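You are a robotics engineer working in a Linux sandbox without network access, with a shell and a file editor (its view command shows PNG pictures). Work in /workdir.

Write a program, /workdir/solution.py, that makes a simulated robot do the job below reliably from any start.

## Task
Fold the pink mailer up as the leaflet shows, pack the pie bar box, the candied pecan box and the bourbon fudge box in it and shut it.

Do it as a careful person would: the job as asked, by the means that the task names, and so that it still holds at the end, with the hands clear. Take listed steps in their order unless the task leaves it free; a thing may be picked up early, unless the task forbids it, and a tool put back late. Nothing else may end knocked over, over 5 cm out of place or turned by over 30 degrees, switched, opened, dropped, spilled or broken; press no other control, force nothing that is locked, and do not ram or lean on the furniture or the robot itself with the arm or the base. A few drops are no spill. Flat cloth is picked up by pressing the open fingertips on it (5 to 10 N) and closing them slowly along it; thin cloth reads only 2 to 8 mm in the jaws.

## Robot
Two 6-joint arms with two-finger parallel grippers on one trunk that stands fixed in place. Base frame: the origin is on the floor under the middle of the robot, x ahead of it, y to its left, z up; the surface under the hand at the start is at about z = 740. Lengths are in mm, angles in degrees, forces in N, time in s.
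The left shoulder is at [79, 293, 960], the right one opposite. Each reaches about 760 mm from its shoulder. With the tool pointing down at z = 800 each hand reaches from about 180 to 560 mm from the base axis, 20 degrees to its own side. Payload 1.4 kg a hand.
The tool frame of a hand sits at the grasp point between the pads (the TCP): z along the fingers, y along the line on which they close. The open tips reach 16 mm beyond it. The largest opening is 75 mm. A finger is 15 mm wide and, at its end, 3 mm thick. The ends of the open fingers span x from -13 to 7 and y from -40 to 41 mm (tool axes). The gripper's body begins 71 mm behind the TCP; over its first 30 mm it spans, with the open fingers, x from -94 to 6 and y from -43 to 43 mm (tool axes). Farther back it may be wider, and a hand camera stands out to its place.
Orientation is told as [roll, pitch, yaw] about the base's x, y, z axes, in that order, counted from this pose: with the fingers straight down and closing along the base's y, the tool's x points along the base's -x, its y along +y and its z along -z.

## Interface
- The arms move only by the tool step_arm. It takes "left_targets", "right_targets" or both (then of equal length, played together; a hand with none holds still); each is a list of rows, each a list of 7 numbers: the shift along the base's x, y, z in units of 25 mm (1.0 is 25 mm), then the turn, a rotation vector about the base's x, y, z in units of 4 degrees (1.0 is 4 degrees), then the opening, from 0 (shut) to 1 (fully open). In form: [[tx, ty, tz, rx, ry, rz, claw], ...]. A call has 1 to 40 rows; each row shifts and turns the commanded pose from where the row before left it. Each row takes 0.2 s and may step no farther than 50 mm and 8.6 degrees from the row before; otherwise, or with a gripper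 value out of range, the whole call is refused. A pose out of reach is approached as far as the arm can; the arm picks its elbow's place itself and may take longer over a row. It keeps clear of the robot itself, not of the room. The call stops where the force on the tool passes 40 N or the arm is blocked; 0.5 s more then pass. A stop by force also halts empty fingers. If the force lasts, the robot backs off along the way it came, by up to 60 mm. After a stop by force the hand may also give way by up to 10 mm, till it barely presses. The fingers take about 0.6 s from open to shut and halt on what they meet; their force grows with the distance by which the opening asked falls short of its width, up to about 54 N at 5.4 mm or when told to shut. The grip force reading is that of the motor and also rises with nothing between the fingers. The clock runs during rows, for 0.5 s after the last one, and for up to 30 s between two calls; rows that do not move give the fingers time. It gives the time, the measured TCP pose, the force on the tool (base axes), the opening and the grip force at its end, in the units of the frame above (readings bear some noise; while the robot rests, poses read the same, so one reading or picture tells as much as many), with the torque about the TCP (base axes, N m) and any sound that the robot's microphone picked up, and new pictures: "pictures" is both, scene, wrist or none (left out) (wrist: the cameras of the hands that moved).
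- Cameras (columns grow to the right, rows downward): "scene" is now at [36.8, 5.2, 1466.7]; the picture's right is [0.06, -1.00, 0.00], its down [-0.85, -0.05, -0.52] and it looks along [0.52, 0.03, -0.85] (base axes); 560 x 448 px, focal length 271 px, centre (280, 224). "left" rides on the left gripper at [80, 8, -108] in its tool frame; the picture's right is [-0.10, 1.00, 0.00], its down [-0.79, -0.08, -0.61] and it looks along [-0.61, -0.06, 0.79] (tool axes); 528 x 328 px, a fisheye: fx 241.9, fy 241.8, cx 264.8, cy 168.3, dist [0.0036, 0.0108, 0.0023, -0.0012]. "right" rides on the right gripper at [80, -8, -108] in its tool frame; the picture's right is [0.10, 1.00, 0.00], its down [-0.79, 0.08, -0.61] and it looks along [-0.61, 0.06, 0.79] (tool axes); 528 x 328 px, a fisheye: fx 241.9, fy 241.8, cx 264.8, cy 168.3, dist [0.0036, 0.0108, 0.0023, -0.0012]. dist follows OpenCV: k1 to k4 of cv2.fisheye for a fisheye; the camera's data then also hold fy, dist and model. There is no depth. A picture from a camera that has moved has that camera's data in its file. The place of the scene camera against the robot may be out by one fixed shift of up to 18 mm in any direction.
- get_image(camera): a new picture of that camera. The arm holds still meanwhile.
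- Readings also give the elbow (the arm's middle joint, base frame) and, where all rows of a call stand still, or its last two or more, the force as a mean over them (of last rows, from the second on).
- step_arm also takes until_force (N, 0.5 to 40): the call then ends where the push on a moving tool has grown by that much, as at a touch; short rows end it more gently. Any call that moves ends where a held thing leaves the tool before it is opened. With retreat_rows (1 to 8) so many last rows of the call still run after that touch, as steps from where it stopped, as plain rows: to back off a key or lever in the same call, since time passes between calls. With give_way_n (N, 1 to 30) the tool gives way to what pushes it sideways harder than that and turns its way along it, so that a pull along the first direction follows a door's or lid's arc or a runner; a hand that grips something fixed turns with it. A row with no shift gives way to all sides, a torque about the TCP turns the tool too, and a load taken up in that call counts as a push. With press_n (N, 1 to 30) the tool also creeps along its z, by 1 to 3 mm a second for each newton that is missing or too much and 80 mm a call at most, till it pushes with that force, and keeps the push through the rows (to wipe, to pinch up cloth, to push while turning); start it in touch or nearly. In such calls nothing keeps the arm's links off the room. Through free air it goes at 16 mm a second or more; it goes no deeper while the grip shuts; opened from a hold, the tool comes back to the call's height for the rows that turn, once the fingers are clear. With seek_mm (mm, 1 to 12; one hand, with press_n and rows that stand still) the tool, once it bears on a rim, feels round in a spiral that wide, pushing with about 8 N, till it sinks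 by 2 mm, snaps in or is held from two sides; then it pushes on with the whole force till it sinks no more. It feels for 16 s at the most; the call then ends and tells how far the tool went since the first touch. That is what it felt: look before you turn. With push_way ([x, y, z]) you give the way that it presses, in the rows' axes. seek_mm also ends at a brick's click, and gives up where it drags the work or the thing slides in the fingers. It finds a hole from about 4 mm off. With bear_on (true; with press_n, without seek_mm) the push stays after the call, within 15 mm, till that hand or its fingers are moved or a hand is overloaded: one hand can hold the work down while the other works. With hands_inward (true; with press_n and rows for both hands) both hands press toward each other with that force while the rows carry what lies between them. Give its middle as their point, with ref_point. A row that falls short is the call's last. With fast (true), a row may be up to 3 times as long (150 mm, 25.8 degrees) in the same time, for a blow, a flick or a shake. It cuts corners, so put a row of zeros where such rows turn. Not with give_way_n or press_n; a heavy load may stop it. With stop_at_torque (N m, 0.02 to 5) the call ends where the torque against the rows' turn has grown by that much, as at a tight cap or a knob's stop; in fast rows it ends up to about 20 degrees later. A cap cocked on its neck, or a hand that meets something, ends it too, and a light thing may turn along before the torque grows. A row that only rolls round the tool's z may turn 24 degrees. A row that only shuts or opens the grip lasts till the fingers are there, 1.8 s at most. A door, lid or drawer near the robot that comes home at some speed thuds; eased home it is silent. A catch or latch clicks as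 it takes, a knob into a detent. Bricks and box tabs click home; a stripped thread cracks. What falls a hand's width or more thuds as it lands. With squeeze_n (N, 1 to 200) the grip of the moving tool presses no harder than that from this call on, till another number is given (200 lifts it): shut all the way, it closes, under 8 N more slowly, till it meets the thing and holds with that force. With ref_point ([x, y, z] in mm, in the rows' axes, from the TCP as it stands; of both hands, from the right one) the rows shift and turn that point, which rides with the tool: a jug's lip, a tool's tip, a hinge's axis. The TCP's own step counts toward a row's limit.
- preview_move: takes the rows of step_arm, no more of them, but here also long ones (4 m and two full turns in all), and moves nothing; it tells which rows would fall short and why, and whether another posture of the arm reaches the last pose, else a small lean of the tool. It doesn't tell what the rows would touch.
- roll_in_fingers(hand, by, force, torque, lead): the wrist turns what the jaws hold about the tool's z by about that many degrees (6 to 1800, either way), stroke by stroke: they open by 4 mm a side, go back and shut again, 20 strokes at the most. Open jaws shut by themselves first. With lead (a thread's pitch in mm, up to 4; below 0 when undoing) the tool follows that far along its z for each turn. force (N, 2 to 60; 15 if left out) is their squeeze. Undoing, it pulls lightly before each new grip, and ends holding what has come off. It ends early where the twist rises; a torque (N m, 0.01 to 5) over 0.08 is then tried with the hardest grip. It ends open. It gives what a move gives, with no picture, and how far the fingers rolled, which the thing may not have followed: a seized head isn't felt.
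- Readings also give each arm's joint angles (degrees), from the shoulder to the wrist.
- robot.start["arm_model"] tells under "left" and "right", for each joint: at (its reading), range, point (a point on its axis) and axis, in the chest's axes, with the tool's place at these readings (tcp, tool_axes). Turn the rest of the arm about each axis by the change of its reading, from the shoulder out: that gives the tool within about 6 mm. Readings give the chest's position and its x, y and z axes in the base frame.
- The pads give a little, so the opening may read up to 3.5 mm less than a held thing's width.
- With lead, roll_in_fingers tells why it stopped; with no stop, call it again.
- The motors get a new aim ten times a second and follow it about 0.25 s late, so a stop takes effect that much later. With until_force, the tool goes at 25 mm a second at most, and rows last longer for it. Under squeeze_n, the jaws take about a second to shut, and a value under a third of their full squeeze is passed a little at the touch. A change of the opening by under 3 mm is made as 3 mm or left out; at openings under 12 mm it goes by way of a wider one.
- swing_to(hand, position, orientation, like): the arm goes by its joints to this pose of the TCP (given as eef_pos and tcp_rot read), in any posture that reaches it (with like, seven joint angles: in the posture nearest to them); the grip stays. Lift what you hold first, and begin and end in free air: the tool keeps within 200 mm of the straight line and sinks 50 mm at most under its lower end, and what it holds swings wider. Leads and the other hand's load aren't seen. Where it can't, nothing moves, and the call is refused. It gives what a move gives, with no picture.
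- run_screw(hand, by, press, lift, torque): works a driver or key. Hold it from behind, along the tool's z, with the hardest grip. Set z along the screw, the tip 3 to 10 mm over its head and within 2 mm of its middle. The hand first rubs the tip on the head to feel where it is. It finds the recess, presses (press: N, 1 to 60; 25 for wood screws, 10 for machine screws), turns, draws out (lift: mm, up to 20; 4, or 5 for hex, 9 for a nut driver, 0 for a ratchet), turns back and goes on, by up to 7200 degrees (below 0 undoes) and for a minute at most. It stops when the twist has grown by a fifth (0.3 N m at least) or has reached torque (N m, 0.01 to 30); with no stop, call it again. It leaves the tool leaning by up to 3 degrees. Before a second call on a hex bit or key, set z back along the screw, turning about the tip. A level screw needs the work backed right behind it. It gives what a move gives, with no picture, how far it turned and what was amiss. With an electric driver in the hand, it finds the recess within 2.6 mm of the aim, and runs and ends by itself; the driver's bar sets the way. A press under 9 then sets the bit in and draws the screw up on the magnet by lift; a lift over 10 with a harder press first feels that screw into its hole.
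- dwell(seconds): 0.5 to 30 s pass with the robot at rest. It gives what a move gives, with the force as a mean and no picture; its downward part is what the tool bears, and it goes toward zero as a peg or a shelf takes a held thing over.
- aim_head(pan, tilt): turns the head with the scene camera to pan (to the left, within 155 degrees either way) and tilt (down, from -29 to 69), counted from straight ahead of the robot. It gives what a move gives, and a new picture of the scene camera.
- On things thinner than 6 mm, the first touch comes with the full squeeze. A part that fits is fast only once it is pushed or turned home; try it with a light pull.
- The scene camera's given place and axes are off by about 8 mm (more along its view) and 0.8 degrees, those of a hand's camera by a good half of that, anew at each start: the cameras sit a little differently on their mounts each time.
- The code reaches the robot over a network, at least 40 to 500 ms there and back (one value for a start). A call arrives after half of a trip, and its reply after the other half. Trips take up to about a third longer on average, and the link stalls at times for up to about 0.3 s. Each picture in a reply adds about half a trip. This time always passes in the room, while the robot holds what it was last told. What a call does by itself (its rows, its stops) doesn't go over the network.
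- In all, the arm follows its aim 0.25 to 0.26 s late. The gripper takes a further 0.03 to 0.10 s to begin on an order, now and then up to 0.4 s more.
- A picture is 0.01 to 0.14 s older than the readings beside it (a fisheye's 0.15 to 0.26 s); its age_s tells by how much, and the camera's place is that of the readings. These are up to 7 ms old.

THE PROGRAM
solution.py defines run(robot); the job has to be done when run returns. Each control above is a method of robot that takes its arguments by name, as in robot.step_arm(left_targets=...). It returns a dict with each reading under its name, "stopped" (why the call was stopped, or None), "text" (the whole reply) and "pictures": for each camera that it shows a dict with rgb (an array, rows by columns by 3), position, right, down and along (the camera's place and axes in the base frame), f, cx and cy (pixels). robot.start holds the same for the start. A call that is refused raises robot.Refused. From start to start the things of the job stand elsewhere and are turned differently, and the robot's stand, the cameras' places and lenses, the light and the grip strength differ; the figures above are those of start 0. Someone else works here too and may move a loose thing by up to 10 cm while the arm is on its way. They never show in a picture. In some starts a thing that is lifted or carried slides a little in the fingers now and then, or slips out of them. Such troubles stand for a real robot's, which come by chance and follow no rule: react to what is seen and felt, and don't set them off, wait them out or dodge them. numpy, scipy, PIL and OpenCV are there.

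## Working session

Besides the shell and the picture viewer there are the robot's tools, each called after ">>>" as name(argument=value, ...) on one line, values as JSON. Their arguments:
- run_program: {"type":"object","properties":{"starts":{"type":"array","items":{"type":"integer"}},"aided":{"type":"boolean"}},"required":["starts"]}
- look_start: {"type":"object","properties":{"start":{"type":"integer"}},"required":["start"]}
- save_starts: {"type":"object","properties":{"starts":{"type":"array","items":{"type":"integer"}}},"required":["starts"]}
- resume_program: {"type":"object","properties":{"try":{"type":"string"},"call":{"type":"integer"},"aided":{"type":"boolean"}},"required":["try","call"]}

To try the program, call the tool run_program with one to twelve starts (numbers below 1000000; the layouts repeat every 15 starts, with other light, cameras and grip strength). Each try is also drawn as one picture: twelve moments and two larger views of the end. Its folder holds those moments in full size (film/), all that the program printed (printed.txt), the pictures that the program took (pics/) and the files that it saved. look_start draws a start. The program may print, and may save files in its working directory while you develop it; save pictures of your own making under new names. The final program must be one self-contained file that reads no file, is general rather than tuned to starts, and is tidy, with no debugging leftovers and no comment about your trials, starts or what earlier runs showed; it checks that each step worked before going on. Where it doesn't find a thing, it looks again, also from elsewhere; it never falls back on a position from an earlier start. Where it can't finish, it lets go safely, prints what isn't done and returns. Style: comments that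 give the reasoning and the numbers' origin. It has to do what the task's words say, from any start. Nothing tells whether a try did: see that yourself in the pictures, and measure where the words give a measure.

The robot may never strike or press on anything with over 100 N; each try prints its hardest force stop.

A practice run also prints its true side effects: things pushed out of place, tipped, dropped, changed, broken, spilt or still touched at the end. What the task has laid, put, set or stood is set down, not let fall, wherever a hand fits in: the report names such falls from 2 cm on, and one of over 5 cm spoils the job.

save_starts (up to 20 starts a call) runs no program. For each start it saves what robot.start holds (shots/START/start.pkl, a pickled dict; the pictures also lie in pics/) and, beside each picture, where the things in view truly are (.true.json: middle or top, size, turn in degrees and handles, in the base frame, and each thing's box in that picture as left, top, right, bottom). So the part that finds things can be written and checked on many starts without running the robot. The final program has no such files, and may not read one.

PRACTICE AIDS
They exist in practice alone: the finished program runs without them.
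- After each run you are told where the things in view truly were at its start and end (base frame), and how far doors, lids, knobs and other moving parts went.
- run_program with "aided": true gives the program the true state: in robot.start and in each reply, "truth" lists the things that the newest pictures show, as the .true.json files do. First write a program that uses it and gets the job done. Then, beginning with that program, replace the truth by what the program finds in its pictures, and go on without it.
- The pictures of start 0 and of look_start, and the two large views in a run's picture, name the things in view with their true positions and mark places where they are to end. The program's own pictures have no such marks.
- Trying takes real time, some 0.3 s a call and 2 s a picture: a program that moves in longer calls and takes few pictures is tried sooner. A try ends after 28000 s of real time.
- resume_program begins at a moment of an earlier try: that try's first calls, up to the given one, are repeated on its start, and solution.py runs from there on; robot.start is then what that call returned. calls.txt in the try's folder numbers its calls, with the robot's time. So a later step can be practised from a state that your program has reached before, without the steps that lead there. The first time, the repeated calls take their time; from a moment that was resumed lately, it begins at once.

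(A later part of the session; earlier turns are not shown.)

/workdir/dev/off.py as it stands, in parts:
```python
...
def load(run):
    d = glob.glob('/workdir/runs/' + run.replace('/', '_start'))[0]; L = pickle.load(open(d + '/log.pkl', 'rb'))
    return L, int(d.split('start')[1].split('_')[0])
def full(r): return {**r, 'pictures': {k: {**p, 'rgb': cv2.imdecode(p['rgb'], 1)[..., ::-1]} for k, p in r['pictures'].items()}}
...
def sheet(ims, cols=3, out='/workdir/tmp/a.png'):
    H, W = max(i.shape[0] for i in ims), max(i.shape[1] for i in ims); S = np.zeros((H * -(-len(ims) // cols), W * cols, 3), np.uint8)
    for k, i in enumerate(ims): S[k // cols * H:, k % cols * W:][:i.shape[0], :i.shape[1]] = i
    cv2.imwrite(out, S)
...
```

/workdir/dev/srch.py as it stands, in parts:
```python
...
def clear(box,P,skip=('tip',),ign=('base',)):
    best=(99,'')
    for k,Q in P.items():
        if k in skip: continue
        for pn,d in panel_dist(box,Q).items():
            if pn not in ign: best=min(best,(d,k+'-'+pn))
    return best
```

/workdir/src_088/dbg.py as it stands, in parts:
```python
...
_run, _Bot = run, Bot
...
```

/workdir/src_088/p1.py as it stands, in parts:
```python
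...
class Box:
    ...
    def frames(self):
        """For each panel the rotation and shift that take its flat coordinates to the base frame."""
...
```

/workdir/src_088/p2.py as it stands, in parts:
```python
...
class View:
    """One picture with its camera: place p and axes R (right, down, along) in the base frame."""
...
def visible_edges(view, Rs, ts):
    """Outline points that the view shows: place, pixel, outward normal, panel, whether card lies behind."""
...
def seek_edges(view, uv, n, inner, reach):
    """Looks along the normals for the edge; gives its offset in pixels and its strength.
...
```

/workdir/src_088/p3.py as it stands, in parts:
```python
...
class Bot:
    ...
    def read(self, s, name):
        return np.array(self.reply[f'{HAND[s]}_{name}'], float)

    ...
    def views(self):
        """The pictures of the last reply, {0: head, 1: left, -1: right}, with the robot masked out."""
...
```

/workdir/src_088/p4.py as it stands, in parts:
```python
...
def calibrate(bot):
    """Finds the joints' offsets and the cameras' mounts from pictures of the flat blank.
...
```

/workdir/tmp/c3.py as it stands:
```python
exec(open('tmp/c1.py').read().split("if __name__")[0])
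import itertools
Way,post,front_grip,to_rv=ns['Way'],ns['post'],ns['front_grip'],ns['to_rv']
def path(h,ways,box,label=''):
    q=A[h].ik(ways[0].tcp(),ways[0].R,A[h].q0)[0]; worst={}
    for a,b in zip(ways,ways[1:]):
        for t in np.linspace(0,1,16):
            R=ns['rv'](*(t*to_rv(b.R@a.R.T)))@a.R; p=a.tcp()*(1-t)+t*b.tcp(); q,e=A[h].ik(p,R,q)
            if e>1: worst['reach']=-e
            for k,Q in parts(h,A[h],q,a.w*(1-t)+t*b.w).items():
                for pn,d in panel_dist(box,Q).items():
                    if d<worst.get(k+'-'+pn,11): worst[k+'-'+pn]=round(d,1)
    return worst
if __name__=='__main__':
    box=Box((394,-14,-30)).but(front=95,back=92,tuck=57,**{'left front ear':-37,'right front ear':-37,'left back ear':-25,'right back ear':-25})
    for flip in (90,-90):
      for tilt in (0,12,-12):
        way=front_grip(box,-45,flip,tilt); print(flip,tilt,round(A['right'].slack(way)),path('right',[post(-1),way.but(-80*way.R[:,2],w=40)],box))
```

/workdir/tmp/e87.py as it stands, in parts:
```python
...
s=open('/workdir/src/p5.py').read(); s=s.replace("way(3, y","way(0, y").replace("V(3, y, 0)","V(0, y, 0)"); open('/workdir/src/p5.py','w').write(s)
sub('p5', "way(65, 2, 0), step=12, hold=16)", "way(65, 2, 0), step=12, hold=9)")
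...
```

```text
truly, parts that move: pink mailer right front ear turns from 90 (shut) to 0 (open) degrees: -0 at the start, -67.9 to 166.4 on the way, 89.6 at the end; pink mailer right wall top turns from 90 (shut) to 0 (open) degrees: 0 at the start, -0.2 to 98.9 on the way, 82.2 at the end; pink mailer right outer wall turns from 90 (shut) to 0 (open) degrees: 0 at the start, 0 to 90.5 on the way, 89.6 at the end; pink mailer right inner wall turns from 90 (shut) to 0 (open) degrees: 0 at the start, -0.2 to 110.4 on the way, 97 at the end; pink mailer front wall turns from 90 (shut) to 0 (open) degrees: 0 at the start, 0 to 158.9 on the way, 89.2 at the end; pink mailer right back ear turns from 90 (shut) to 0 (open) degrees: 0 at the start, -39.4 to 152.7 on the way, 89.8 at the end; pink mailer left front ear turns from 90 (shut) to 0 (open) degrees: -0 at the start, -67.9 to 165.6 on the way, 89.6 at the end; pink mailer left outer wall turns from 90 (shut) to 0 (open) degrees: 0 at the start, -0.1 to 90.4 on the way, 89.6 at the end
  ! 308 lower:990 stopped in row 8 (left hand): the force on the tool changed by as much as was asked; the commanded p
  ! 320 lower:990 stopped in row 8 (left hand): the force on the tool changed by as much as was asked; the commanded p
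  ! 336 lower:990 stopped in row 8 (right hand): the force on the tool changed by as much as was asked; the commanded

start 116: the program ran to its end; ended at 1055 s after 338 calls; force stops 0; side effects: none; picture: runs/091_start116/film.png
truly, at the start (base frame, mm): pink mailer middle [459.0, 104.0, 741.0], turned -45.0 degrees; pie bar box middle [402.0, 491.0, 750.0], turned 166.0 degrees; pink mailer inside top [462.0, 106.0, 743.0], turned -45.0 degrees; candied pecan box middle [571.0, 464.0, 750.0], turned 81.0 degrees; bourbon fudge box middle [499.0, -405.0, 750.0], turned 1.0 degrees; pink mailer left inner wall middle [315.0, 248.0, 741.0], turned to 0.0 degrees (shut 90.0, open 0.0); pink mailer left wall top middle [339.0, 224.0, 741.0], turned to 0.0 degrees (shut 90.0, open 0.0); pink mailer front wall middle [392.0, 36.0, 741.0], turned to 0.0 degrees (shut 90.0, open 0.0); pink mailer left back ear middle [435.0, 261.0, 741.0], turned to 0.0 degrees (shut 90.0, open 0.0); pink mailer left outer wall middle [364.0, 199.0, 741.0], turned to 0.0 degrees (shut 90.0, open 0.0); pink mailer left front ear middle [302.0, 128.0, 741.0], turned to -0.0 degrees (shut 90.0, open 0.0); pink mailer left lid wing middle [513.0, 320.0, 741.0], turned to 0.0 degrees (shut 90.0, open 0.0); pink mailer right front ear middle [483.0, -54.0, 741.0], turned to -0.0 degrees (shut 90.0, open 0.0); pink mailer back wall middle [527.0, 171.0, 741.0], turned to -0.0 degrees (shut 90.0, open 0.0); pink mailer right outer wall middle [554.0, 8.0, 741.0], turned to 0.0 degrees (shut 90.0, open 0.0); pink mailer lid middle [593.0, 237.0, 741.0], turned to 0.0 degrees (shut 90.0, open 0.0)
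truly, at the end (base frame, mm): pink mailer front wall middle [393.0, 111.0, 773.0], turned to 89.3 degrees (shut 90.0, open 0.0); pink mailer lid middle [399.0, 46.0, 802.0], turned to 91.0 degrees (shut 90.0, open 0.0); pink mailer left wall top middle [499.0, 56.0, 805.0], turned to 84.1 degrees (shut 90.0, open 0.0); pink mailer right wall top middle [299.0, 37.0, 805.0], turned to 84.2 degrees (shut 90.0, open 0.0); pink mailer back wall middle [405.0, -17.0, 773.0], turned to 91.1 degrees (shut 90.0, open 0.0); pink mailer left inner wall middle [495.0, 56.0, 774.0], turned to 95.2 degrees (shut 90.0, open 0.0); pink mailer right inner wall middle [303.0, 37.0, 774.0], turned to 95.1 degrees (shut 90.0, open 0.0); pink mailer left outer wall middle [502.0, 57.0, 773.0], turned to 89.6 degrees (shut 90.0, open 0.0); pink mailer right outer wall middle [296.0, 36.0, 773.0], turned to 89.6 degrees (shut 90.0, open 0.0)
truly, parts that move: pink mailer left inner wall turns from 90 (shut) to 0 (open) degrees: 0 at the start, 0 to 108.3 on the way, 95.2 at the end; pink mailer left wall top turns from 90 (shut) to 0 (open) degrees: 0 at the start, 0 to 99.8 on the way, 84.1 at the end; pink mailer front wall turns from 90 (shut) to 0 (open) degrees: 0 at the start, -0.2 to 158.6 on the way, 89.3 at the end; pink mailer left back ear turns from 90 (shut) to 0 (open) degrees: 0 at the start, -53.1 to 153.4 on the way, 89.6 at the end; pink mailer left outer wall turns from 90 (shut) to 0 (open) degrees: 0 at the start, 0 to 90.4 on the way, 89.6 at the end; pink mailer left front ear turns from 90 (shut) to 0 (open) degrees: -0 at the start, -66.9 to 165.3 on the way, 89.6 at the end; pink mailer left lid wing turns from 90 (shut) to 0 (open) degrees: 0 at the start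, -0.1 to 172 on the way, 95.5 at the end; pink mailer right front ear turns from 90 (shut) to 0 (open) degrees: -0 at the start, -66.9 to 166.3 on the way, 89.6 at the end
  ! 27 lower:990 stopped in row 8 (right hand): the force on the tool changed by as much as was asked; the commanded 
  ! 281 lower:990 stopped in row 8 (left hand): the force on the tool changed by as much as was asked; the commanded p
  ! 293 lower:990 stopped in row 8 (left hand): the force on the tool changed by as much as was asked; the commanded p
  ! 309 lower:990 stopped in row 8 (right hand): the force on the tool changed by as much as was asked; the commanded

start 128: the program ran to its end; ended at 1098 s after 357 calls; force stops 0; side effects: none; picture: runs/091_start128/film.png
truly, at the start (base frame, mm): pink mailer middle [437.0, -52.0, 741.0], turned -42.0 degrees; pie bar box middle [237.0, 274.0, 750.0], turned 157.0 degrees; pink mailer inside top [440.0, -49.0, 743.0], turned -42.0 degrees; candied pecan box middle [506.0, 309.0, 750.0], turned 3.0 degrees; bourbon fudge box middle [277.0, -392.0, 750.0], turned -134.0 degrees; pink mailer left inner wall middle [285.0, 84.0, 741.0], turned to 0.0 degrees (shut 90.0, open 0.0); pink mailer front wall middle [374.0, -123.0, 741.0], turned to 0.0 degrees (shut 90.0, open 0.0); pink mailer left wall top middle [310.0, 61.0, 741.0], turned to 0.0 degrees (shut 90.0, open 0.0); pink mailer left outer wall middle [336.0, 38.0, 741.0], turned to 0.0 degrees (shut 90.0, open 0.0); pink mailer left back ear middle [404.0, 104.0, 741.0], turned to 0.0 degrees (shut 90.0, open 0.0); pink mailer right front ear middle [470.0, -208.0, 741.0], turned to -0.0 degrees (shut 90.0, open 0.0); pink mailer left front ear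 middle [278.0, -37.0, 741.0], turned to -0.0 degrees (shut 90.0, open 0.0); pink mailer left lid wing middle [478.0, 167.0, 741.0], turned to 0.0 degrees (shut 90.0, open 0.0); pink mailer right outer wall middle [538.0, -142.0, 741.0], turned to 0.0 degrees (shut 90.0, open 0.0); pink mailer right wall top middle [564.0, -165.0, 741.0], turned to 0.0 degrees (shut 90.0, open 0.0); pink mailer back wall middle [501.0, 19.0, 741.0], turned to -0.0 degrees (shut 90.0, open 0.0)
truly, at the end (base frame, mm): pink mailer front wall middle [388.0, 100.0, 773.0], turned to 89.2 degrees (shut 90.0, open 0.0); pink mailer lid middle [394.0, 35.0, 802.0], turned to 90.9 degrees (shut 90.0, open 0.0); pink mailer left wall top middle [493.0, 43.0, 805.0], turned to 83.2 degrees (shut 90.0, open 0.0); pink mailer right wall top middle [294.0, 27.0, 805.0], turned to 83.0 degrees (shut 90.0, open 0.0); pink mailer back wall middle [399.0, -28.0, 773.0], turned to 91.2 degrees (shut 90.0, open 0.0); pink mailer left inner wall middle [490.0, 43.0, 774.0], turned to 96.1 degrees (shut 90.0, open 0.0); pink mailer left outer wall middle [497.0, 44.0, 773.0], turned to 89.6 degrees (shut 90.0, open 0.0); pink mailer right inner wall middle [297.0, 28.0, 774.0], turned to 96.3 degrees (shut 90.0, open 0.0); pink mailer right outer wall middle [290.0, 27.0, 773.0], turned to 89.6 degrees (shut 90.0, open 0.0)
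truly, parts that move: pink mailer left inner wall turns from 90 (shut) to 0 (open) degrees: 0 at the start, 0 to 105 on the way, 96.1 at the end; pink mailer front wall turns from 90 (shut) to 0 (open) degrees: 0 at the start, 0 to 153.8 on the way, 89.2 at the end; pink mailer left wall top turns from 90 (shut) to 0 (open) degrees: 0 at the start, -0.2 to 99.7 on the way, 83.2 at the end; pink mailer left outer wall turns from 90 (shut) to 0 (open) degrees: 0 at the start, 0 to 90.4 on the way, 89.6 at the end; pink mailer left back ear turns from 90 (shut) to 0 (open) degrees: 0 at the start, -71.1 to 151.4 on the way, 89.6 at the end; pink mailer right front ear turns from 90 (shut) to 0 (open) degrees: -0 at the start, -51.5 to 161 on the way, 89.6 at the end; pink mailer left front ear turns from 90 (shut) to 0 (open) degrees: -0 at the start, -51.5 to 167.8 on the way, 89.6 at the end; pink mailer left lid wing turns from 90 (shut) to 0 (open) degrees: 0 at the start, -0.1 to 172 on the way, 95.4 at the end
  ! 25 lower:990 stopped in row 8 (right hand): the force on the tool changed by as much as was asked; the commanded 
  ! 36 lower:990 stopped in row 8 (left hand): the force on the tool changed by as much as was asked; the commanded p
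  ! 43 pick:971 stopped in row 6 (left hand): the force on the tool changed by as much as was asked; the commanded p
  FAILED 43 park['pie bar'] FAILED stopped in row 6 (left hand): the force on the tool changed by as much
  ! 300 lower:990 stopped in row 8 (left hand): the force on the tool changed by as much as was asked; the commanded p
  ! 312 lower:990 stopped in row 8 (left hand): the force on the tool changed by as much as was asked; the commanded p
  ! 328 lower:990 stopped in row 8 (right hand): the force on the tool changed by as much as was asked; the commanded

start 212: the program ran to its end; ended at 1064 s after 361 calls; force stops 0; side effects: none; picture: runs/091_start212/film.png
truly, at the start (base frame, mm): pink mailer middle [334.0, -128.0, 741.0], turned -79.0 degrees; pie bar box middle [298.0, 241.0, 750.0], turned -110.0 degrees; pink mailer inside top [338.0, -127.0, 743.0], turned -79.0 degrees; candied pecan box middle [446.0, 277.0, 750.0], turned 151.0 degrees; bourbon fudge box middle [596.0, -369.0, 750.0], turned 130.0 degrees; pink mailer left inner wall middle [297.0, 73.0, 741.0], turned to 0.0 degrees (shut 90.0, open 0.0); pink mailer left wall top middle [303.0, 39.0, 741.0], turned to 0.0 degrees (shut 90.0, open 0.0); pink mailer left outer wall middle [310.0, 5.0, 741.0], turned to 0.0 degrees (shut 90.0, open 0.0); pink mailer front wall middle [241.0, -145.0, 741.0], turned to 0.0 degrees (shut 90.0, open 0.0); pink mailer left front ear middle [218.0, -18.0, 741.0], turned to -0.0 degrees (shut 90.0, open 0.0); pink mailer right front ear middle [265.0, -271.0, 741.0], turned to -0.0 degrees (shut 90.0, open 0.0); pink mailer right outer wall middle [359.0, -260.0, 741.0], turned to 0.0 degrees (shut 90.0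, open 0.0); pink mailer left back ear middle [403.0, 16.0, 741.0], turned to 0.0 degrees (shut 90.0, open 0.0); pink mailer back wall middle [428.0, -110.0, 741.0], turned to -0.0 degrees (shut 90.0, open 0.0); pink mailer right wall top middle [365.0, -295.0, 741.0], turned to 0.0 degrees (shut 90.0, open 0.0); pink mailer right back ear middle [450.0, -237.0, 741.0], turned to 0.0 degrees (shut 90.0, open 0.0)
truly, at the end (base frame, mm): pink mailer front wall middle [387.0, 110.0, 773.0], turned to 89.2 degrees (shut 90.0, open 0.0); pink mailer tuck flap middle [387.0, 107.0, 773.0], turned to 89.3 degrees (shut 90.0, open 0.0); pink mailer lid middle [391.0, 46.0, 803.0], turned to 90.3 degrees (shut 90.0, open 0.0); pink mailer left wall top middle [491.0, 52.0, 805.0], turned to 83.6 degrees (shut 90.0, open 0.0); pink mailer right wall top middle [291.0, 40.0, 805.0], turned to 83.0 degrees (shut 90.0, open 0.0); pink mailer left inner wall middle [487.0, 52.0, 774.0], turned to 95.7 degrees (shut 90.0, open 0.0); pink mailer right inner wall middle [295.0, 40.0, 774.0], turned to 96.3 degrees (shut 90.0, open 0.0); pink mailer left outer wall middle [494.0, 52.0, 773.0], turned to 89.6 degrees (shut 90.0, open 0.0); pink mailer back wall middle [395.0, -17.0, 773.0], turned to 91.2 degrees (shut 90.0, open 0.0); pink mailer right outer wall middle [288.0, 40.0, 773.0], turned to 89.6 degrees (shut 90.0, open 0.0)
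truly, parts that move: pink mailer left inner wall turns from 90 (shut) to 0 (open) degrees: 0 at the start, -0.6 to 108.5 on the way, 95.7 at the end; pink mailer left wall top turns from 90 (shut) to 0 (open) degrees: 0 at the start, -0.4 to 99.5 on the way, 83.6 at the end; pink mailer left outer wall turns from 90 (shut) to 0 (open) degrees: 0 at the start, 0 to 90.4 on the way, 89.6 at the end; pink mailer front wall turns from 90 (shut) to 0 (open) degrees: 0 at the start, 0 to 159.2 on the way, 89.2 at the end; pink mailer left front ear turns from 90 (shut) to 0 (open) degrees: -0 at the start, -71.1 to 165.6 on the way, 89.6 at the end; pink mailer right front ear turns from 90 (shut) to 0 (open) degrees: -0 at the start, -71.1 to 166.5 on the way, 89.6 at the end; pink mailer right outer wall turns from 90 (shut) to 0 (open) degrees: 0 at the start, -0.1 to 90.4 on the way, 89.6 at the end; pink mailer left back ear turns from 90 (shut) to 0 (open) degrees: 0 at the start, -45.8 to 155.7 on the way, 89.8 at the end
  ! 32 pick:971 stopped in row 7 (left hand): the force on the tool changed by as much as was asked; the commanded p
  FAILED 32 park['candied pecan'] FAILED stopped in row 7 (left hand): the force on the tool changed by as much
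  ! 45 lower:990 stopped in row 8 (left hand): the force on the tool changed by as much as was asked; the commanded p
  ! 304 lower:990 stopped in row 8 (left hand): the force on the tool changed by as much as was asked; the commanded p
  ! 316 lower:990 stopped in row 8 (left hand): the force on the tool changed by as much as was asked; the commanded p
  ! 332 lower:990 stopped in row 8 (right hand): the force on the tool changed by as much as was asked; the commanded

start 213: the program ran to its end; ended at 1083 s after 353 calls; force stops 0; side effects: none; picture: runs/091_start213/film.png
truly, at the start (base frame, mm): pink mailer middle [358.0, 141.0, 741.0], turned -97.0 degrees; pie bar box middle [598.0, 341.0, 750.0], turned -14.0 degrees; pink mailer inside top [362.0, 141.0, 743.0], turned -97.0 degrees; candied pecan box middle [505.0, 542.0, 750.0], turned -119.0 degrees; bourbon fudge box middle [289.0, -182.0, 750.0], turned 113.0 degrees; pink mailer left front ear middle [279.0, 280.0, 741.0], turned to -0.0 degrees (shut 90.0, open 0.0); pink mailer left outer wall middle [374.0, 275.0, 741.0], turned to 0.0 degrees (shut 90.0, open 0.0); pink mailer left wall top middle [378.0, 310.0, 741.0], turned to 0.0 degrees (shut 90.0, open 0.0); pink mailer left inner wall middle [382.0, 344.0, 741.0], turned to 0.0 degrees (shut 90.0, open 0.0); pink mailer right front ear middle [249.0, 25.0, 741.0], turned to -0.0 degrees (shut 90.0, open 0.0); pink mailer right wall top middle [338.0, -27.0, 741.0], turned to 0.0 degrees (shut 90.0, open 0.0); pink mailer right outer wall middle [342.0, 7.0, 741.0], turned to 0.0 degrees (shut 90.0, open 0.0); pink mailer right inner wall middle [334.0, -61.0, 741.0], turned to 0.0 degrees (shut 90.0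, open 0.0); pink mailer front wall middle [263.0, 152.0, 741.0], turned to 0.0 degrees (shut 90.0, open 0.0); pink mailer left back ear middle [467.0, 258.0, 741.0], turned to 0.0 degrees (shut 90.0, open 0.0); pink mailer right back ear middle [437.0, 3.0, 741.0], turned to 0.0 degrees (shut 90.0, open 0.0)
truly, at the end (base frame, mm): pink mailer front wall middle [394.0, 99.0, 773.0], turned to 89.3 degrees (shut 90.0, open 0.0); pink mailer lid middle [399.0, 34.0, 802.0], turned to 91.0 degrees (shut 90.0, open 0.0); pink mailer left wall top middle [499.0, 41.0, 805.0], turned to 82.6 degrees (shut 90.0, open 0.0); pink mailer right wall top middle [299.0, 27.0, 805.0], turned to 79.6 degrees (shut 90.0, open 0.0); pink mailer back wall middle [403.0, -29.0, 773.0], turned to 91.1 degrees (shut 90.0, open 0.0); pink mailer left inner wall middle [495.0, 41.0, 774.0], turned to 96.7 degrees (shut 90.0, open 0.0); pink mailer left outer wall middle [502.0, 42.0, 773.0], turned to 89.6 degrees (shut 90.0, open 0.0); pink mailer right inner wall middle [303.0, 28.0, 775.0], turned to 99.6 degrees (shut 90.0, open 0.0); pink mailer right outer wall middle [296.0, 27.0, 773.0], turned to 89.7 degrees (shut 90.0, open 0.0); leaflet middle [805.0, 240.0, 873.0], turned -100.0 degrees
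truly, parts that move: pink mailer left front ear turns from 90 (shut) to 0 (open) degrees: -0 at the start, -67 to 165.3 on the way, 89.6 at the end; pink mailer left outer wall turns from 90 (shut) to 0 (open) degrees: 0 at the start, 0 to 90.4 on the way, 89.6 at the end; pink mailer left wall top turns from 90 (shut) to 0 (open) degrees: 0 at the start, -0.2 to 99.8 on the way, 82.6 at the end; pink mailer left inner wall turns from 90 (shut) to 0 (open) degrees: 0 at the start, 0 to 108.7 on the way, 96.7 at the end; pink mailer right front ear turns from 90 (shut) to 0 (open) degrees: -0 at the start, -67 to 166.2 on the way, 89.6 at the end; pink mailer right wall top turns from 90 (shut) to 0 (open) degrees: 0 at the start, 0 to 92.1 on the way, 79.6 at the end; pink mailer right outer wall turns from 90 (shut) to 0 (open) degrees: 0 at the start, -0.1 to 90.5 on the way, 89.7 at the end; pink mailer right inner wall turns from 90 (shut) to 0 (open) degrees: 0 at the start, 0 to 111.3 on the way, 99.6 at the end
  ! 36 lower:990 stopped in row 8 (right hand): the force on the tool changed by as much as was asked; the commanded 
  ! 293 lower:990 stopped in row 8 (left hand): the force on the tool changed by as much as was asked; the commanded p
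  ! 307 lower:990 stopped in row 8 (left hand): the force on the tool changed by as much as was asked; the commanded p
  ! 323 lower:990 stopped in row 8 (right hand): the force on the tool changed by as much as was asked; the commanded

start 214: the program ran to its end; ended at 1156 s after 343 calls; force stops 0; side effects: none; picture: runs/091_start214/film.png
truly, at the start (base frame, mm): pink mailer middle [428.0, -13.0, 741.0], turned -130.0 degrees; pie bar box middle [386.0, 239.0, 750.0], turned -38.0 degrees; pink mailer inside top [431.0, -16.0, 743.0], turned -130.0 degrees; candied pecan box middle [382.0, 495.0, 750.0], turned 92.0 degrees; bourbon fudge box middle [528.0, -297.0, 750.0], turned 78.0 degrees; pink mailer right front ear middle [273.0, -52.0, 741.0], turned to -0.0 degrees (shut 90.0, open 0.0); pink mailer right wall top middle [320.0, -144.0, 741.0], turned to 0.0 degrees (shut 90.0, open 0.0); pink mailer right outer wall middle [342.0, -117.0, 741.0], turned to 0.0 degrees (shut 90.0, open 0.0); pink mailer right inner wall middle [298.0, -171.0, 741.0], turned to 0.0 degrees (shut 90.0, open 0.0); pink mailer front wall middle [355.0, 48.0, 741.0], turned to 0.0 degrees (shut 90.0, open 0.0); pink mailer left front ear middle [437.0, 146.0, 741.0], turned to -0.0 degrees (shut 90.0, open 0.0); pink mailer right back ear middle [419.0, -172.0, 741.0], turned to 0.0 degrees (shut 90.0, open 0.0); pink mailer back wall middle [502.0, -74.0, 741.0], turned to -0.0 degrees (shut 90.0, open 0.0); pink mailer left outer wall middle [514.0, 91.0, 741.0], turned to 0.0 degrees (shut 90.0, open 0.0); pink mailer left wall top middle [536.0, 118.0, 741.0], turned to 0.0 degrees (shut 90.0, open 0.0); pink mailer right lid wing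 middle [502.0, -224.0, 741.0], turned to 0.0 degrees (shut 90.0, open 0.0)
truly, at the end (base frame, mm): pink mailer front wall middle [394.0, 102.0, 773.0], turned to 89.4 degrees (shut 90.0, open 0.0); pink mailer tuck flap middle [394.0, 99.0, 774.0], turned to 89.6 degrees (shut 90.0, open 0.0); pink mailer lid middle [400.0, 37.0, 803.0], turned to 90.0 degrees (shut 90.0, open 0.0); pink mailer left wall top middle [500.0, 46.0, 805.0], turned to 83.4 degrees (shut 90.0, open 0.0); pink mailer right wall top middle [300.0, 29.0, 805.0], turned to 84.1 degrees (shut 90.0, open 0.0); pink mailer back wall middle [405.0, -26.0, 773.0], turned to 91.0 degrees (shut 90.0, open 0.0); pink mailer left inner wall middle [496.0, 46.0, 774.0], turned to 95.9 degrees (shut 90.0, open 0.0); pink mailer left outer wall middle [503.0, 46.0, 773.0], turned to 89.6 degrees (shut 90.0, open 0.0); pink mailer right inner wall middle [304.0, 29.0, 774.0], turned to 95.2 degrees (shut 90.0, open 0.0); pink mailer right outer wall middle [297.0, 29.0, 773.0], turned to 89.6 degrees (shut 90.0, open 0.0)
truly, parts that move: pink mailer right front ear turns from 90 (shut) to 0 (open) degrees: -0 at the start, -67.6 to 166.7 on the way, 89.6 at the end; pink mailer right wall top turns from 90 (shut) to 0 (open) degrees: 0 at the start, -0.1 to 98.8 on the way, 84.1 at the end; pink mailer right outer wall turns from 90 (shut) to 0 (open) degrees: 0 at the start, -0.2 to 90.4 on the way, 89.6 at the end; pink mailer right inner wall turns from 90 (shut) to 0 (open) degrees: 0 at the start, 0 to 110.7 on the way, 95.2 at the end; pink mailer front wall turns from 90 (shut) to 0 (open) degrees: 0 at the start, 0 to 159 on the way, 89.4 at the end; pink mailer left front ear turns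 from 90 (shut) to 0 (open) degrees: -0 at the start, -67.6 to 165.5 on the way, 89.6 at the end; pink mailer right back ear turns from 90 (shut) to 0 (open) degrees: 0 at the start, -35 to 158.5 on the way, 89.6 at the end; pink mailer back wall turns from 90 (shut) to 0 (open) degrees: -0 at the start, -0.7 to 150.3 on the way, 91 at the end
  ! 25 lower:990 stopped in row 8 (right hand): the force on the tool changed by as much as was asked; the commanded 
  ! 36 lower:990 stopped in row 8 (left hand): the force on the tool changed by as much as was asked; the commanded p
  ! 287 lower:990 stopped in row 8 (left hand): the force on the tool changed by as much as was asked; the commanded p
  ! 299 lower:990 stopped in row 8 (left hand): the force on the tool changed by as much as was asked; the commanded p
  ! 315 lower:990 stopped in row 8 (right hand): the force on the tool changed by as much as was asked; the commanded
```

View /workdir/tmp/a.png

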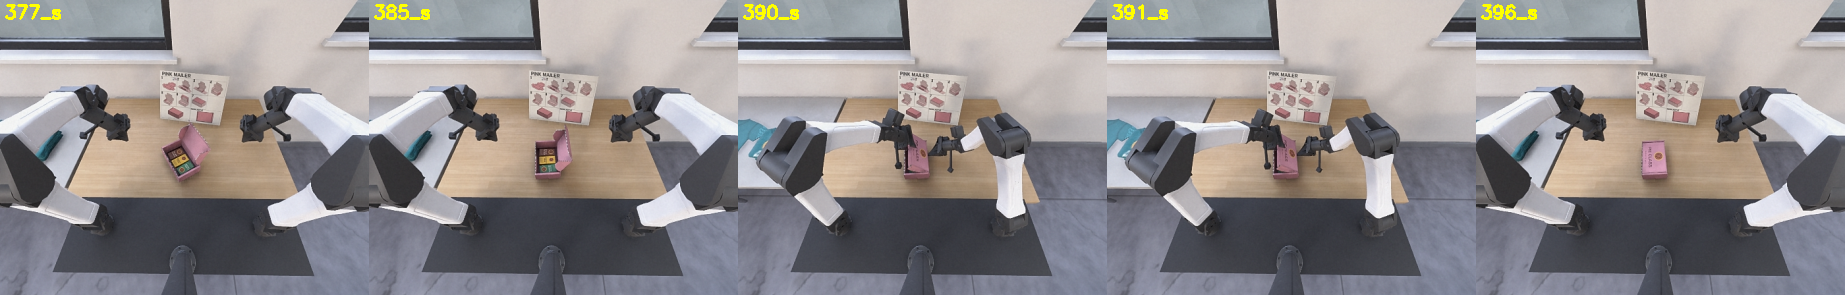

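```bash
cd /workdir; ls dev tmp/*.py | tr '\n' ' '; cat dev/ev.py | head -40; cat tmp/cal*.py 2>/dev/null | head -60
```

```text
tmp/ang.py tmp/bk.py tmp/c1.py tmp/c2.py tmp/c3.py tmp/c4.py tmp/c5.py tmp/d1.py tmp/e.py tmp/e1.py tmp/e2.py tmp/e3.py tmp/e4.py tmp/e85.py tmp/e85b.py tmp/e85c.py tmp/e85d.py tmp/e87.py tmp/e88.py tmp/ears.py tmp/ed.py tmp/f1.py tmp/f2.py tmp/f3.py tmp/g1.py tmp/g2.py tmp/gd.py tmp/geo.py tmp/goods.py tmp/l.py tmp/q1.py tmp/qq.py tmp/ring.py tmp/s1.py tmp/sag.py tmp/sag2.py tmp/sp.py tmp/st40.py tmp/t.py tmp/tab.py tmp/v1.py tmp/v2.py tmp/x1.py  dev: ana.py core.py dry.py dry2.py e1.py e10.py e11.py e12.py e13.py e14.py e15.py e16.py e17.py e18.py e19.py e2.py e20.py e21.py e22.py e23.py e24.py e25.py e26.py e27.py e28.py e29.py e3.py e30.py e31.py e32.py e33.py e34.py e35.py e36.py e37.py e38.py e4.py e5.py e6.py e7.py e8.py e9.py ev.py fit0.py ing.py kin.py lib0.py off.py ops.py pics.py res.py see.py sheet.py srch.py st.py # ev.py RUN/START ... : re-measure every logged survey, print the errors
exec(open('/workdir/dev/off.py').read().replace("__main__","x"))
from multiprocessing import Pool
def cases(run):
    L, st = load(run); out = []
    for i, r in enumerate(L):
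        if 'before' in r and r.get('pictures'):
            snap = next(x['snap'] for x in L[i:] if 'snap' in x); out.append((run, st, r, snap))
    return out
def setup(c):
    run, st, r, snap = c; rb = R0(); rb.start = pickle.load(open(f'/workdir/shots/{st % 15}/start.pkl', 'rb')); b = _Bot(rb); restore(b, snap); b.reply = full(r)
    e = Box(); e.state = r['before'].copy(); return b, e, true_box(r['T']), [TN.get(t['name'][12:]) for t in r.get('truth', [])]
def one(c):
    b, e, tb, seen = setup(c); t = time.time(); m, box = measure(list(b.views().values()), e, c[2]['creases'])
    d = box.state - tb.state; d[:3] -= G['gauge']; d[2] = wrap(d[2])
    return c[0], c[2]['n'], m, d[:3], {n: (d[2 + k], tb[n]) for k, n in enumerate(NAMES) if k and n in seen}, time.time() - t
if sys.argv[0].endswith('ev.py'):
    cv2.setNumThreads(1); C = sum((cases(a) for a in sys.argv[1:]), []); R = Pool(2).map(one, C); E = {}
    for run, n, m, p, d, t in R:
        for k, (v, _) in d.items(): E.setdefault(k.replace('left ', '').replace('right ', ''), []).append(v)
        bad = [f'{short(k)}{t:.0f}{v:+.0f}' for k, (v, t) in d.items() if abs(v) > 12 and 'top' not in k and 'inner' not in k and not ('ear' in k and t < 0)]
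        if bad or abs(p).max() > 4.5: print(run, n, f'm{m:.2f}', fmt(p), *bad)
    print(len(R), 'surveys', f't{np.mean([r[5] for r in R]):.1f}/{max(r[5] for r in R):.1f}', *[f'{k}:{np.median(v):.0f}/{np.percentile(np.abs(v), 90):.0f}' for k, v in E.items()], 'm', np.percentile([r[2] for r in R], [2, 10, 50]).round(2).tolist())
```

```bash
cd /workdir && cat dev/off.py; head -30 tmp/c5.py
```

```text
# offline helpers for logs of the new program
import pickle, glob, sys, json
exec(''.join(open(f'/workdir/src/{n}.py').read() for n in ('p1','p2','p3','p4','p5','p6','dbg')))
np.set_printoptions(precision=1, suppress=True, linewidth=200)
def load(run):
    d = glob.glob('/workdir/runs/' + run.replace('/', '_start'))[0]; L = pickle.load(open(d + '/log.pkl', 'rb'))
    return L, int(d.split('start')[1].split('_')[0])
def full(r): return {**r, 'pictures': {k: {**p, 'rgb': cv2.imdecode(p['rgb'], 1)[..., ::-1]} for k, p in r['pictures'].items()}}
class R0: pass
def bot_at(L, start, n):
    rb = R0(); rb.start = pickle.load(open(f'/workdir/shots/{start % 15}/start.pkl', 'rb')); b = _Bot(rb)
    snaps = [x.get('snap') or x.get('snap0') for x in L if x['n'] <= n and (x.get('snap') or x.get('snap0'))] or [[x.get('snap') or x.get('snap0') for x in L if x.get('snap') or x.get('snap0')][0]]
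    restore(b, snaps[-1]); r = [x for x in L if x['n'] == n][0]; b.reply = full(r); return b, r
def draw(view, box, rgb, f=1., goods=()):
    im = cv2.resize(np.ascontiguousarray(rgb[..., ::-1]), None, fx=f, fy=f, interpolation=cv2.INTER_CUBIC)
    im[cv2.resize(view.hidden, None, fx=f, fy=f) > 0, 0] = 170
    X, uv, n, K, inner = visible_edges(view, *box.frames())
    for p, b in zip(uv, inner): cv2.circle(im, tuple(np.round((p + .5) * f - .5).astype(int)), 1, (255, 255, 0) if b else (0, 255, 0), -1)
    for P in goods: cv2.polylines(im, [cv2.convexHull(np.round((view.project(P) + .5) * f - .5).astype(np.int32))], True, (255, 0, 0))
    return im
def sheet(ims, cols=3, out='/workdir/tmp/a.png'):
    H, W = max(i.shape[0] for i in ims), max(i.shape[1] for i in ims); S = np.zeros((H * -(-len(ims) // cols), W * cols, 3), np.uint8)
    for k, i in enumerate(ims): S[k // cols * H:, k % cols * W:][:i.shape[0], :i.shape[1]] = i
    cv2.imwrite(out, S)
def show(run, calls, f=1.):
    L, st = load(run); ims = []
    for n in calls:
        b, r = bot_at(L, st, n)
        for s, v in b.views().items():
            im = draw(v, b.box, b.reply['pictures'][HAND.get(s, 'scene')]['rgb'], f * (1 if s else 1.5))
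            im = cv2.rotate(im, cv2.ROTATE_180) if s else im[int(130 * f):int(458 * f), int(156 * f):int(684 * f)].copy()
            cv2.putText(im, f'{st}/{n}', (4, 16), 0, .55, (0, 255, 255), 2); ims.append(im)
    return ims
if __name__ == '__main__' and len(sys.argv) > 2 and sys.argv[0].endswith('off.py'): sheet(show(sys.argv[1], list(map(int, sys.argv[2:]))))
exec(open('tmp/c3.py').read().split("if __name__=='__main__':\n    box")[0])
UP=ns['UP']
for pose,s,lid in (((394,-14,-30),-1,0),((406,30,-90),1,0),((394,29,-58),1,-24),((430,0,0),-1,0),((430,0,10),1,0),((440,0,40),1,0),((385,0,-4),1,-24)):
    box=Box(pose).but(front=92,back=92,tuck=45,lid=lid)
    oh=lambda w: Way((*w.p[:2],990),ns['rv'](-s*20,-20,0)@w.R,40)
    for tilt in (0,12,-12,24,-24):
        way=front_grip(box,s*45,-s*90,tilt); h=HAND[s]; pre=way.but(-80*way.R[:,2],w=40)
        if min(A[h].slack(way),A[h].slack(pre))>6: print(pose,tilt,round(A[h].slack(oh(way))),{k:round(float(v)) for k,v in path(h,[post(s),post(s).but(30*UP),oh(way),pre],box).items()})
```

```bash
cd /workdir && cat > dev/cal.py <<'EOF'
# cal.py RUN/START ... : replay the calibration from a log
exec(open('/workdir/dev/off.py').read().replace("__main__","x"))
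from multiprocessing import Pool
class Replay:
    class Refused(Exception): pass
    def __init__(s, L, st): s.L = iter(L); s.start = pickle.load(open(f'/workdir/shots/{st % 15}/start.pkl', 'rb'))
    def step_arm(s, **k): return full(next(s.L))
    aim_head = step_arm
_fe = fit_edges; REC = []
def fit_edges(views, box, spread, play, reaches):
    r = _fe(views, box, spread, play, reaches)
    if play[0] == 15: REC.append((reaches[0], views[0], box, r[1]))
    return r
def one(run):
    L, st = load(run); b = _Bot(Replay(L, st)); REC.clear(); ok = 'ok'
    try: calibrate(b)
    except Failed as e: ok = str(e)
    return run, ok, [[r[3] for r in REC if r[0] == k] for k in (14, 6)], b.arm[1].offsets, b.arm[-1].offsets, b.mount
def rep(r):
    run, ok, m, l, rr, mo = r; print(run, ok, 'L', l, 'R', rr)
    for x in m: print('   head', f'{x[0]:.2f}', 'L', ' '.join(f'{v * 100:3.0f}' for v in x[1::2]), ' R', ' '.join(f'{v * 100:3.0f}' for v in x[2::2]))
if sys.argv[0].endswith('cal.py'):
    cv2.setNumThreads(1)
    for r in Pool(2).map(one, sys.argv[1:]): rep(r)
EOF
export OMP_NUM_THREADS=1; python3 dev/cal.py 091/202 091/207 091/208 091/211 091/107 091/108 091/116 091/128 091/212 091/213 091/214
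```

```text
  FAILED 0 calibrate FAILED the calibration pictures disagree
091/202 the calibration pictures disagree L [ 0.5 -0.6  1.7 -1.1  1.7  2.4] R [-0.4 -0.8  0.9  1.  -0.6  2.4]
   head 0.98 L  94  98  95  76  96  66  96  96  96  96  94  96  R  50  82  69  42  52  52  56  94  53  80  24  57
   head 0.97 L  96  98  95  75  97  67  97  95  96  99  96  95  R  48  81  69  57  53  54  61  93  54  79  42  58
091/207 ok L [ 0.1  0.2 -0.  -0.2  1.  -3.9] R [-0.5 -0.7  0.7 -1.4 -2.5 -0.1]
   head 0.98 L  96  94  94  87  91  99  96  93  91  96  94  94  R  98  89  86  87  95  97  99  92  93  96  97  92
   head 0.98 L  99  95  95  86  94  99  94  93  93  95  92  96  R  99  89  86  88  90  97  97  92  92  96  98  92
091/208 ok L [ 0.6 -0.5  1.1 -0.9 -0.5 -0.1] R [-1.  -0.1  0.2  2.8  0.1  1.3]
   head 0.98 L  98  96  92  89  91  97  98  95  95  98  95  95  R  98  98  81  84  89  92  98  94  88  97  94  83
   head 0.99 L  98  96  93  90  93  97  99  95  95  97  96  95  R  98  98  81  84  91  93  98  95  89  99  94  82
091/211 ok L [-1.  -0.5  1.5  1.2  0.4  1.5] R [ 0.7  0.   0.3  0.6 -0.1  1.1]
   head 0.96 L  98  94  96  95  96 100  99  97  97  98  99  97  R  95  93  88  95  91  96  99  94  86  96  97  91
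   head 0.99 L  98  97  94  97  95  99  99  97  96  99  99  97  R  96  93  88  94  91  92  98  94  88  95  97  90
091/107 ok L [ 0.2 -0.2  0.2 -1.   0.5  2.1] R [-0.1 -1.2  1.4 -1.9  0.2  1.9]
   head 0.89 L  95  75  77  95  91  76  98  61  87  94  92  87  R  86  76  77  96  74  80  98  77  71  94 100  75
   head 0.90 L  96  76  77  97  92  78  99  61  86  96  91  87  R  85  77  76  98  74  80  96  76  71  93 100  75
091/108 ok L [-0.9 -0.1  0.8  0.3 -0.6 -0.6] R [ 1.  -0.1  0.1 -0.7  0.4  0.4]
   head 0.97 L  92  99  98  23  87  92  94  96  92  83  91  88  R  75  89  77  92  90  79  83  95  76  95  86  58
   head 0.97 L  91  99  98  94  88  92  93  95  92  85  93  88  R  76  90  76  91  90  77  82  94  76  96  86  58
091/116 ok L [ 1.1 -0.3  0.7 -1.4  0.3 -0.3] R [-1.3  0.3  0.1  2.8 -0.  -0.6]
   head 0.98 L  96  96  98  92  93  76  92  95  99  92  98 100  R  92  95  76  42  77  93  92  96  65  93  41  92
   head 0.98 L  94  97  98  91  93  75  93  95  98  90  99  99  R  92  96  80  92  78  92  94  97  66  94  93  93
091/128 ok L [-1.3 -0.4  0.7 -0.7 -1.3 -3.1] R [ 0.7 -0.7  0.7 -1.7 -0.3  0.6]
   head 0.99 L  98  98  76  23  92  92  94  97  35  95  97  93  R  95 100  84  92  97  98  98  99  93  99  97  97
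   head 0.99 L  98  98  93  84  93  95  92  99  91  97  97  93  R  97  99  86  92  96  98  97  99  93  98  97  97
091/212 ok L [ 0.3 -0.4  0.6 -1.6  0.5  2.1] R [-0.4 -1.3  1.5 -2.1  0.2  1.3]
   head 0.95 L  98  95  88  98  92  91  97  91  97  94  96  88  R  96  98  91  97  80  92  98  89  93  94  99  94
   head 0.94 L  98  95  88  97  93  92  97  92  97  97  97  88  R  95  99  91  98  78  91  97  89  93  94  98  93
091/213 ok L [-1.  -0.1  0.9  0.2 -0.5 -1. ] R [ 1.3 -0.1  0.  -0.8  0.4  0.7]
   head 0.99 L  96  98  97  96  93  96  99  99  97  90  97  98  R  97  97  91  95  92  91  99  94  96  99  97  90
   head 0.99 L  96  98  98  96  92  97  99  99  98  90  94  96  R  98  98  91  96  93  92  96  95  95  99  96  88
091/214 ok L [ 0.3 -0.1  0.6  0.2  1.4 -1. ] R [ 0.6 -0.1  0.2  0.5  1.  -1.1]
   head 0.84 L  94  87  89  86  93  90  95  88  81  93  88  91  R  91  84  58  80  82  80  76  84  76  89  77  51
   head 0.84 L  94  86  89  87  95  91  96  83  80  97  92  93  R  91  83  58  79  83  84  75  83  77  90  75  49
```

```bash
cd /workdir && cat > tmp/cv.py <<'EOF'
exec(open('/workdir/dev/cal.py').read())
_V=View.__init__
def init(s,p,*a): _V(s,p,*a); s.rgb=np.asarray(p['rgb'])
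View.__init__=init
one(sys.argv[1]); R=[r for r in REC if r[0]==6][int(sys.argv[2])::2]; ims=[]
for _,v,box,m in R:
    im=np.ascontiguousarray(v.rgb[...,::-1]).copy()
    X,uv,n,K,inner=visible_edges(v,*box.frames()); off,stg=seek_edges(v,uv,n,inner,2)
    for p,o,g in zip(uv,off,stg): cv2.circle(im,tuple(np.round(p).astype(int)),1,(0,200,0) if abs(o)<1.5 and g>.3 else (255,0,0) if g<=.3 else (0,0,255),-1)
    cv2.putText(im,f'{m:.2f}',(60,20),0,.7,(0,255,255),2); ims.append(im[:230])
sheet(ims,3)
EOF
OMP_NUM_THREADS=1 python3 tmp/cv.py 091/202 2
```

```text
  FAILED 0 calibrate FAILED the calibration pictures disagree
```

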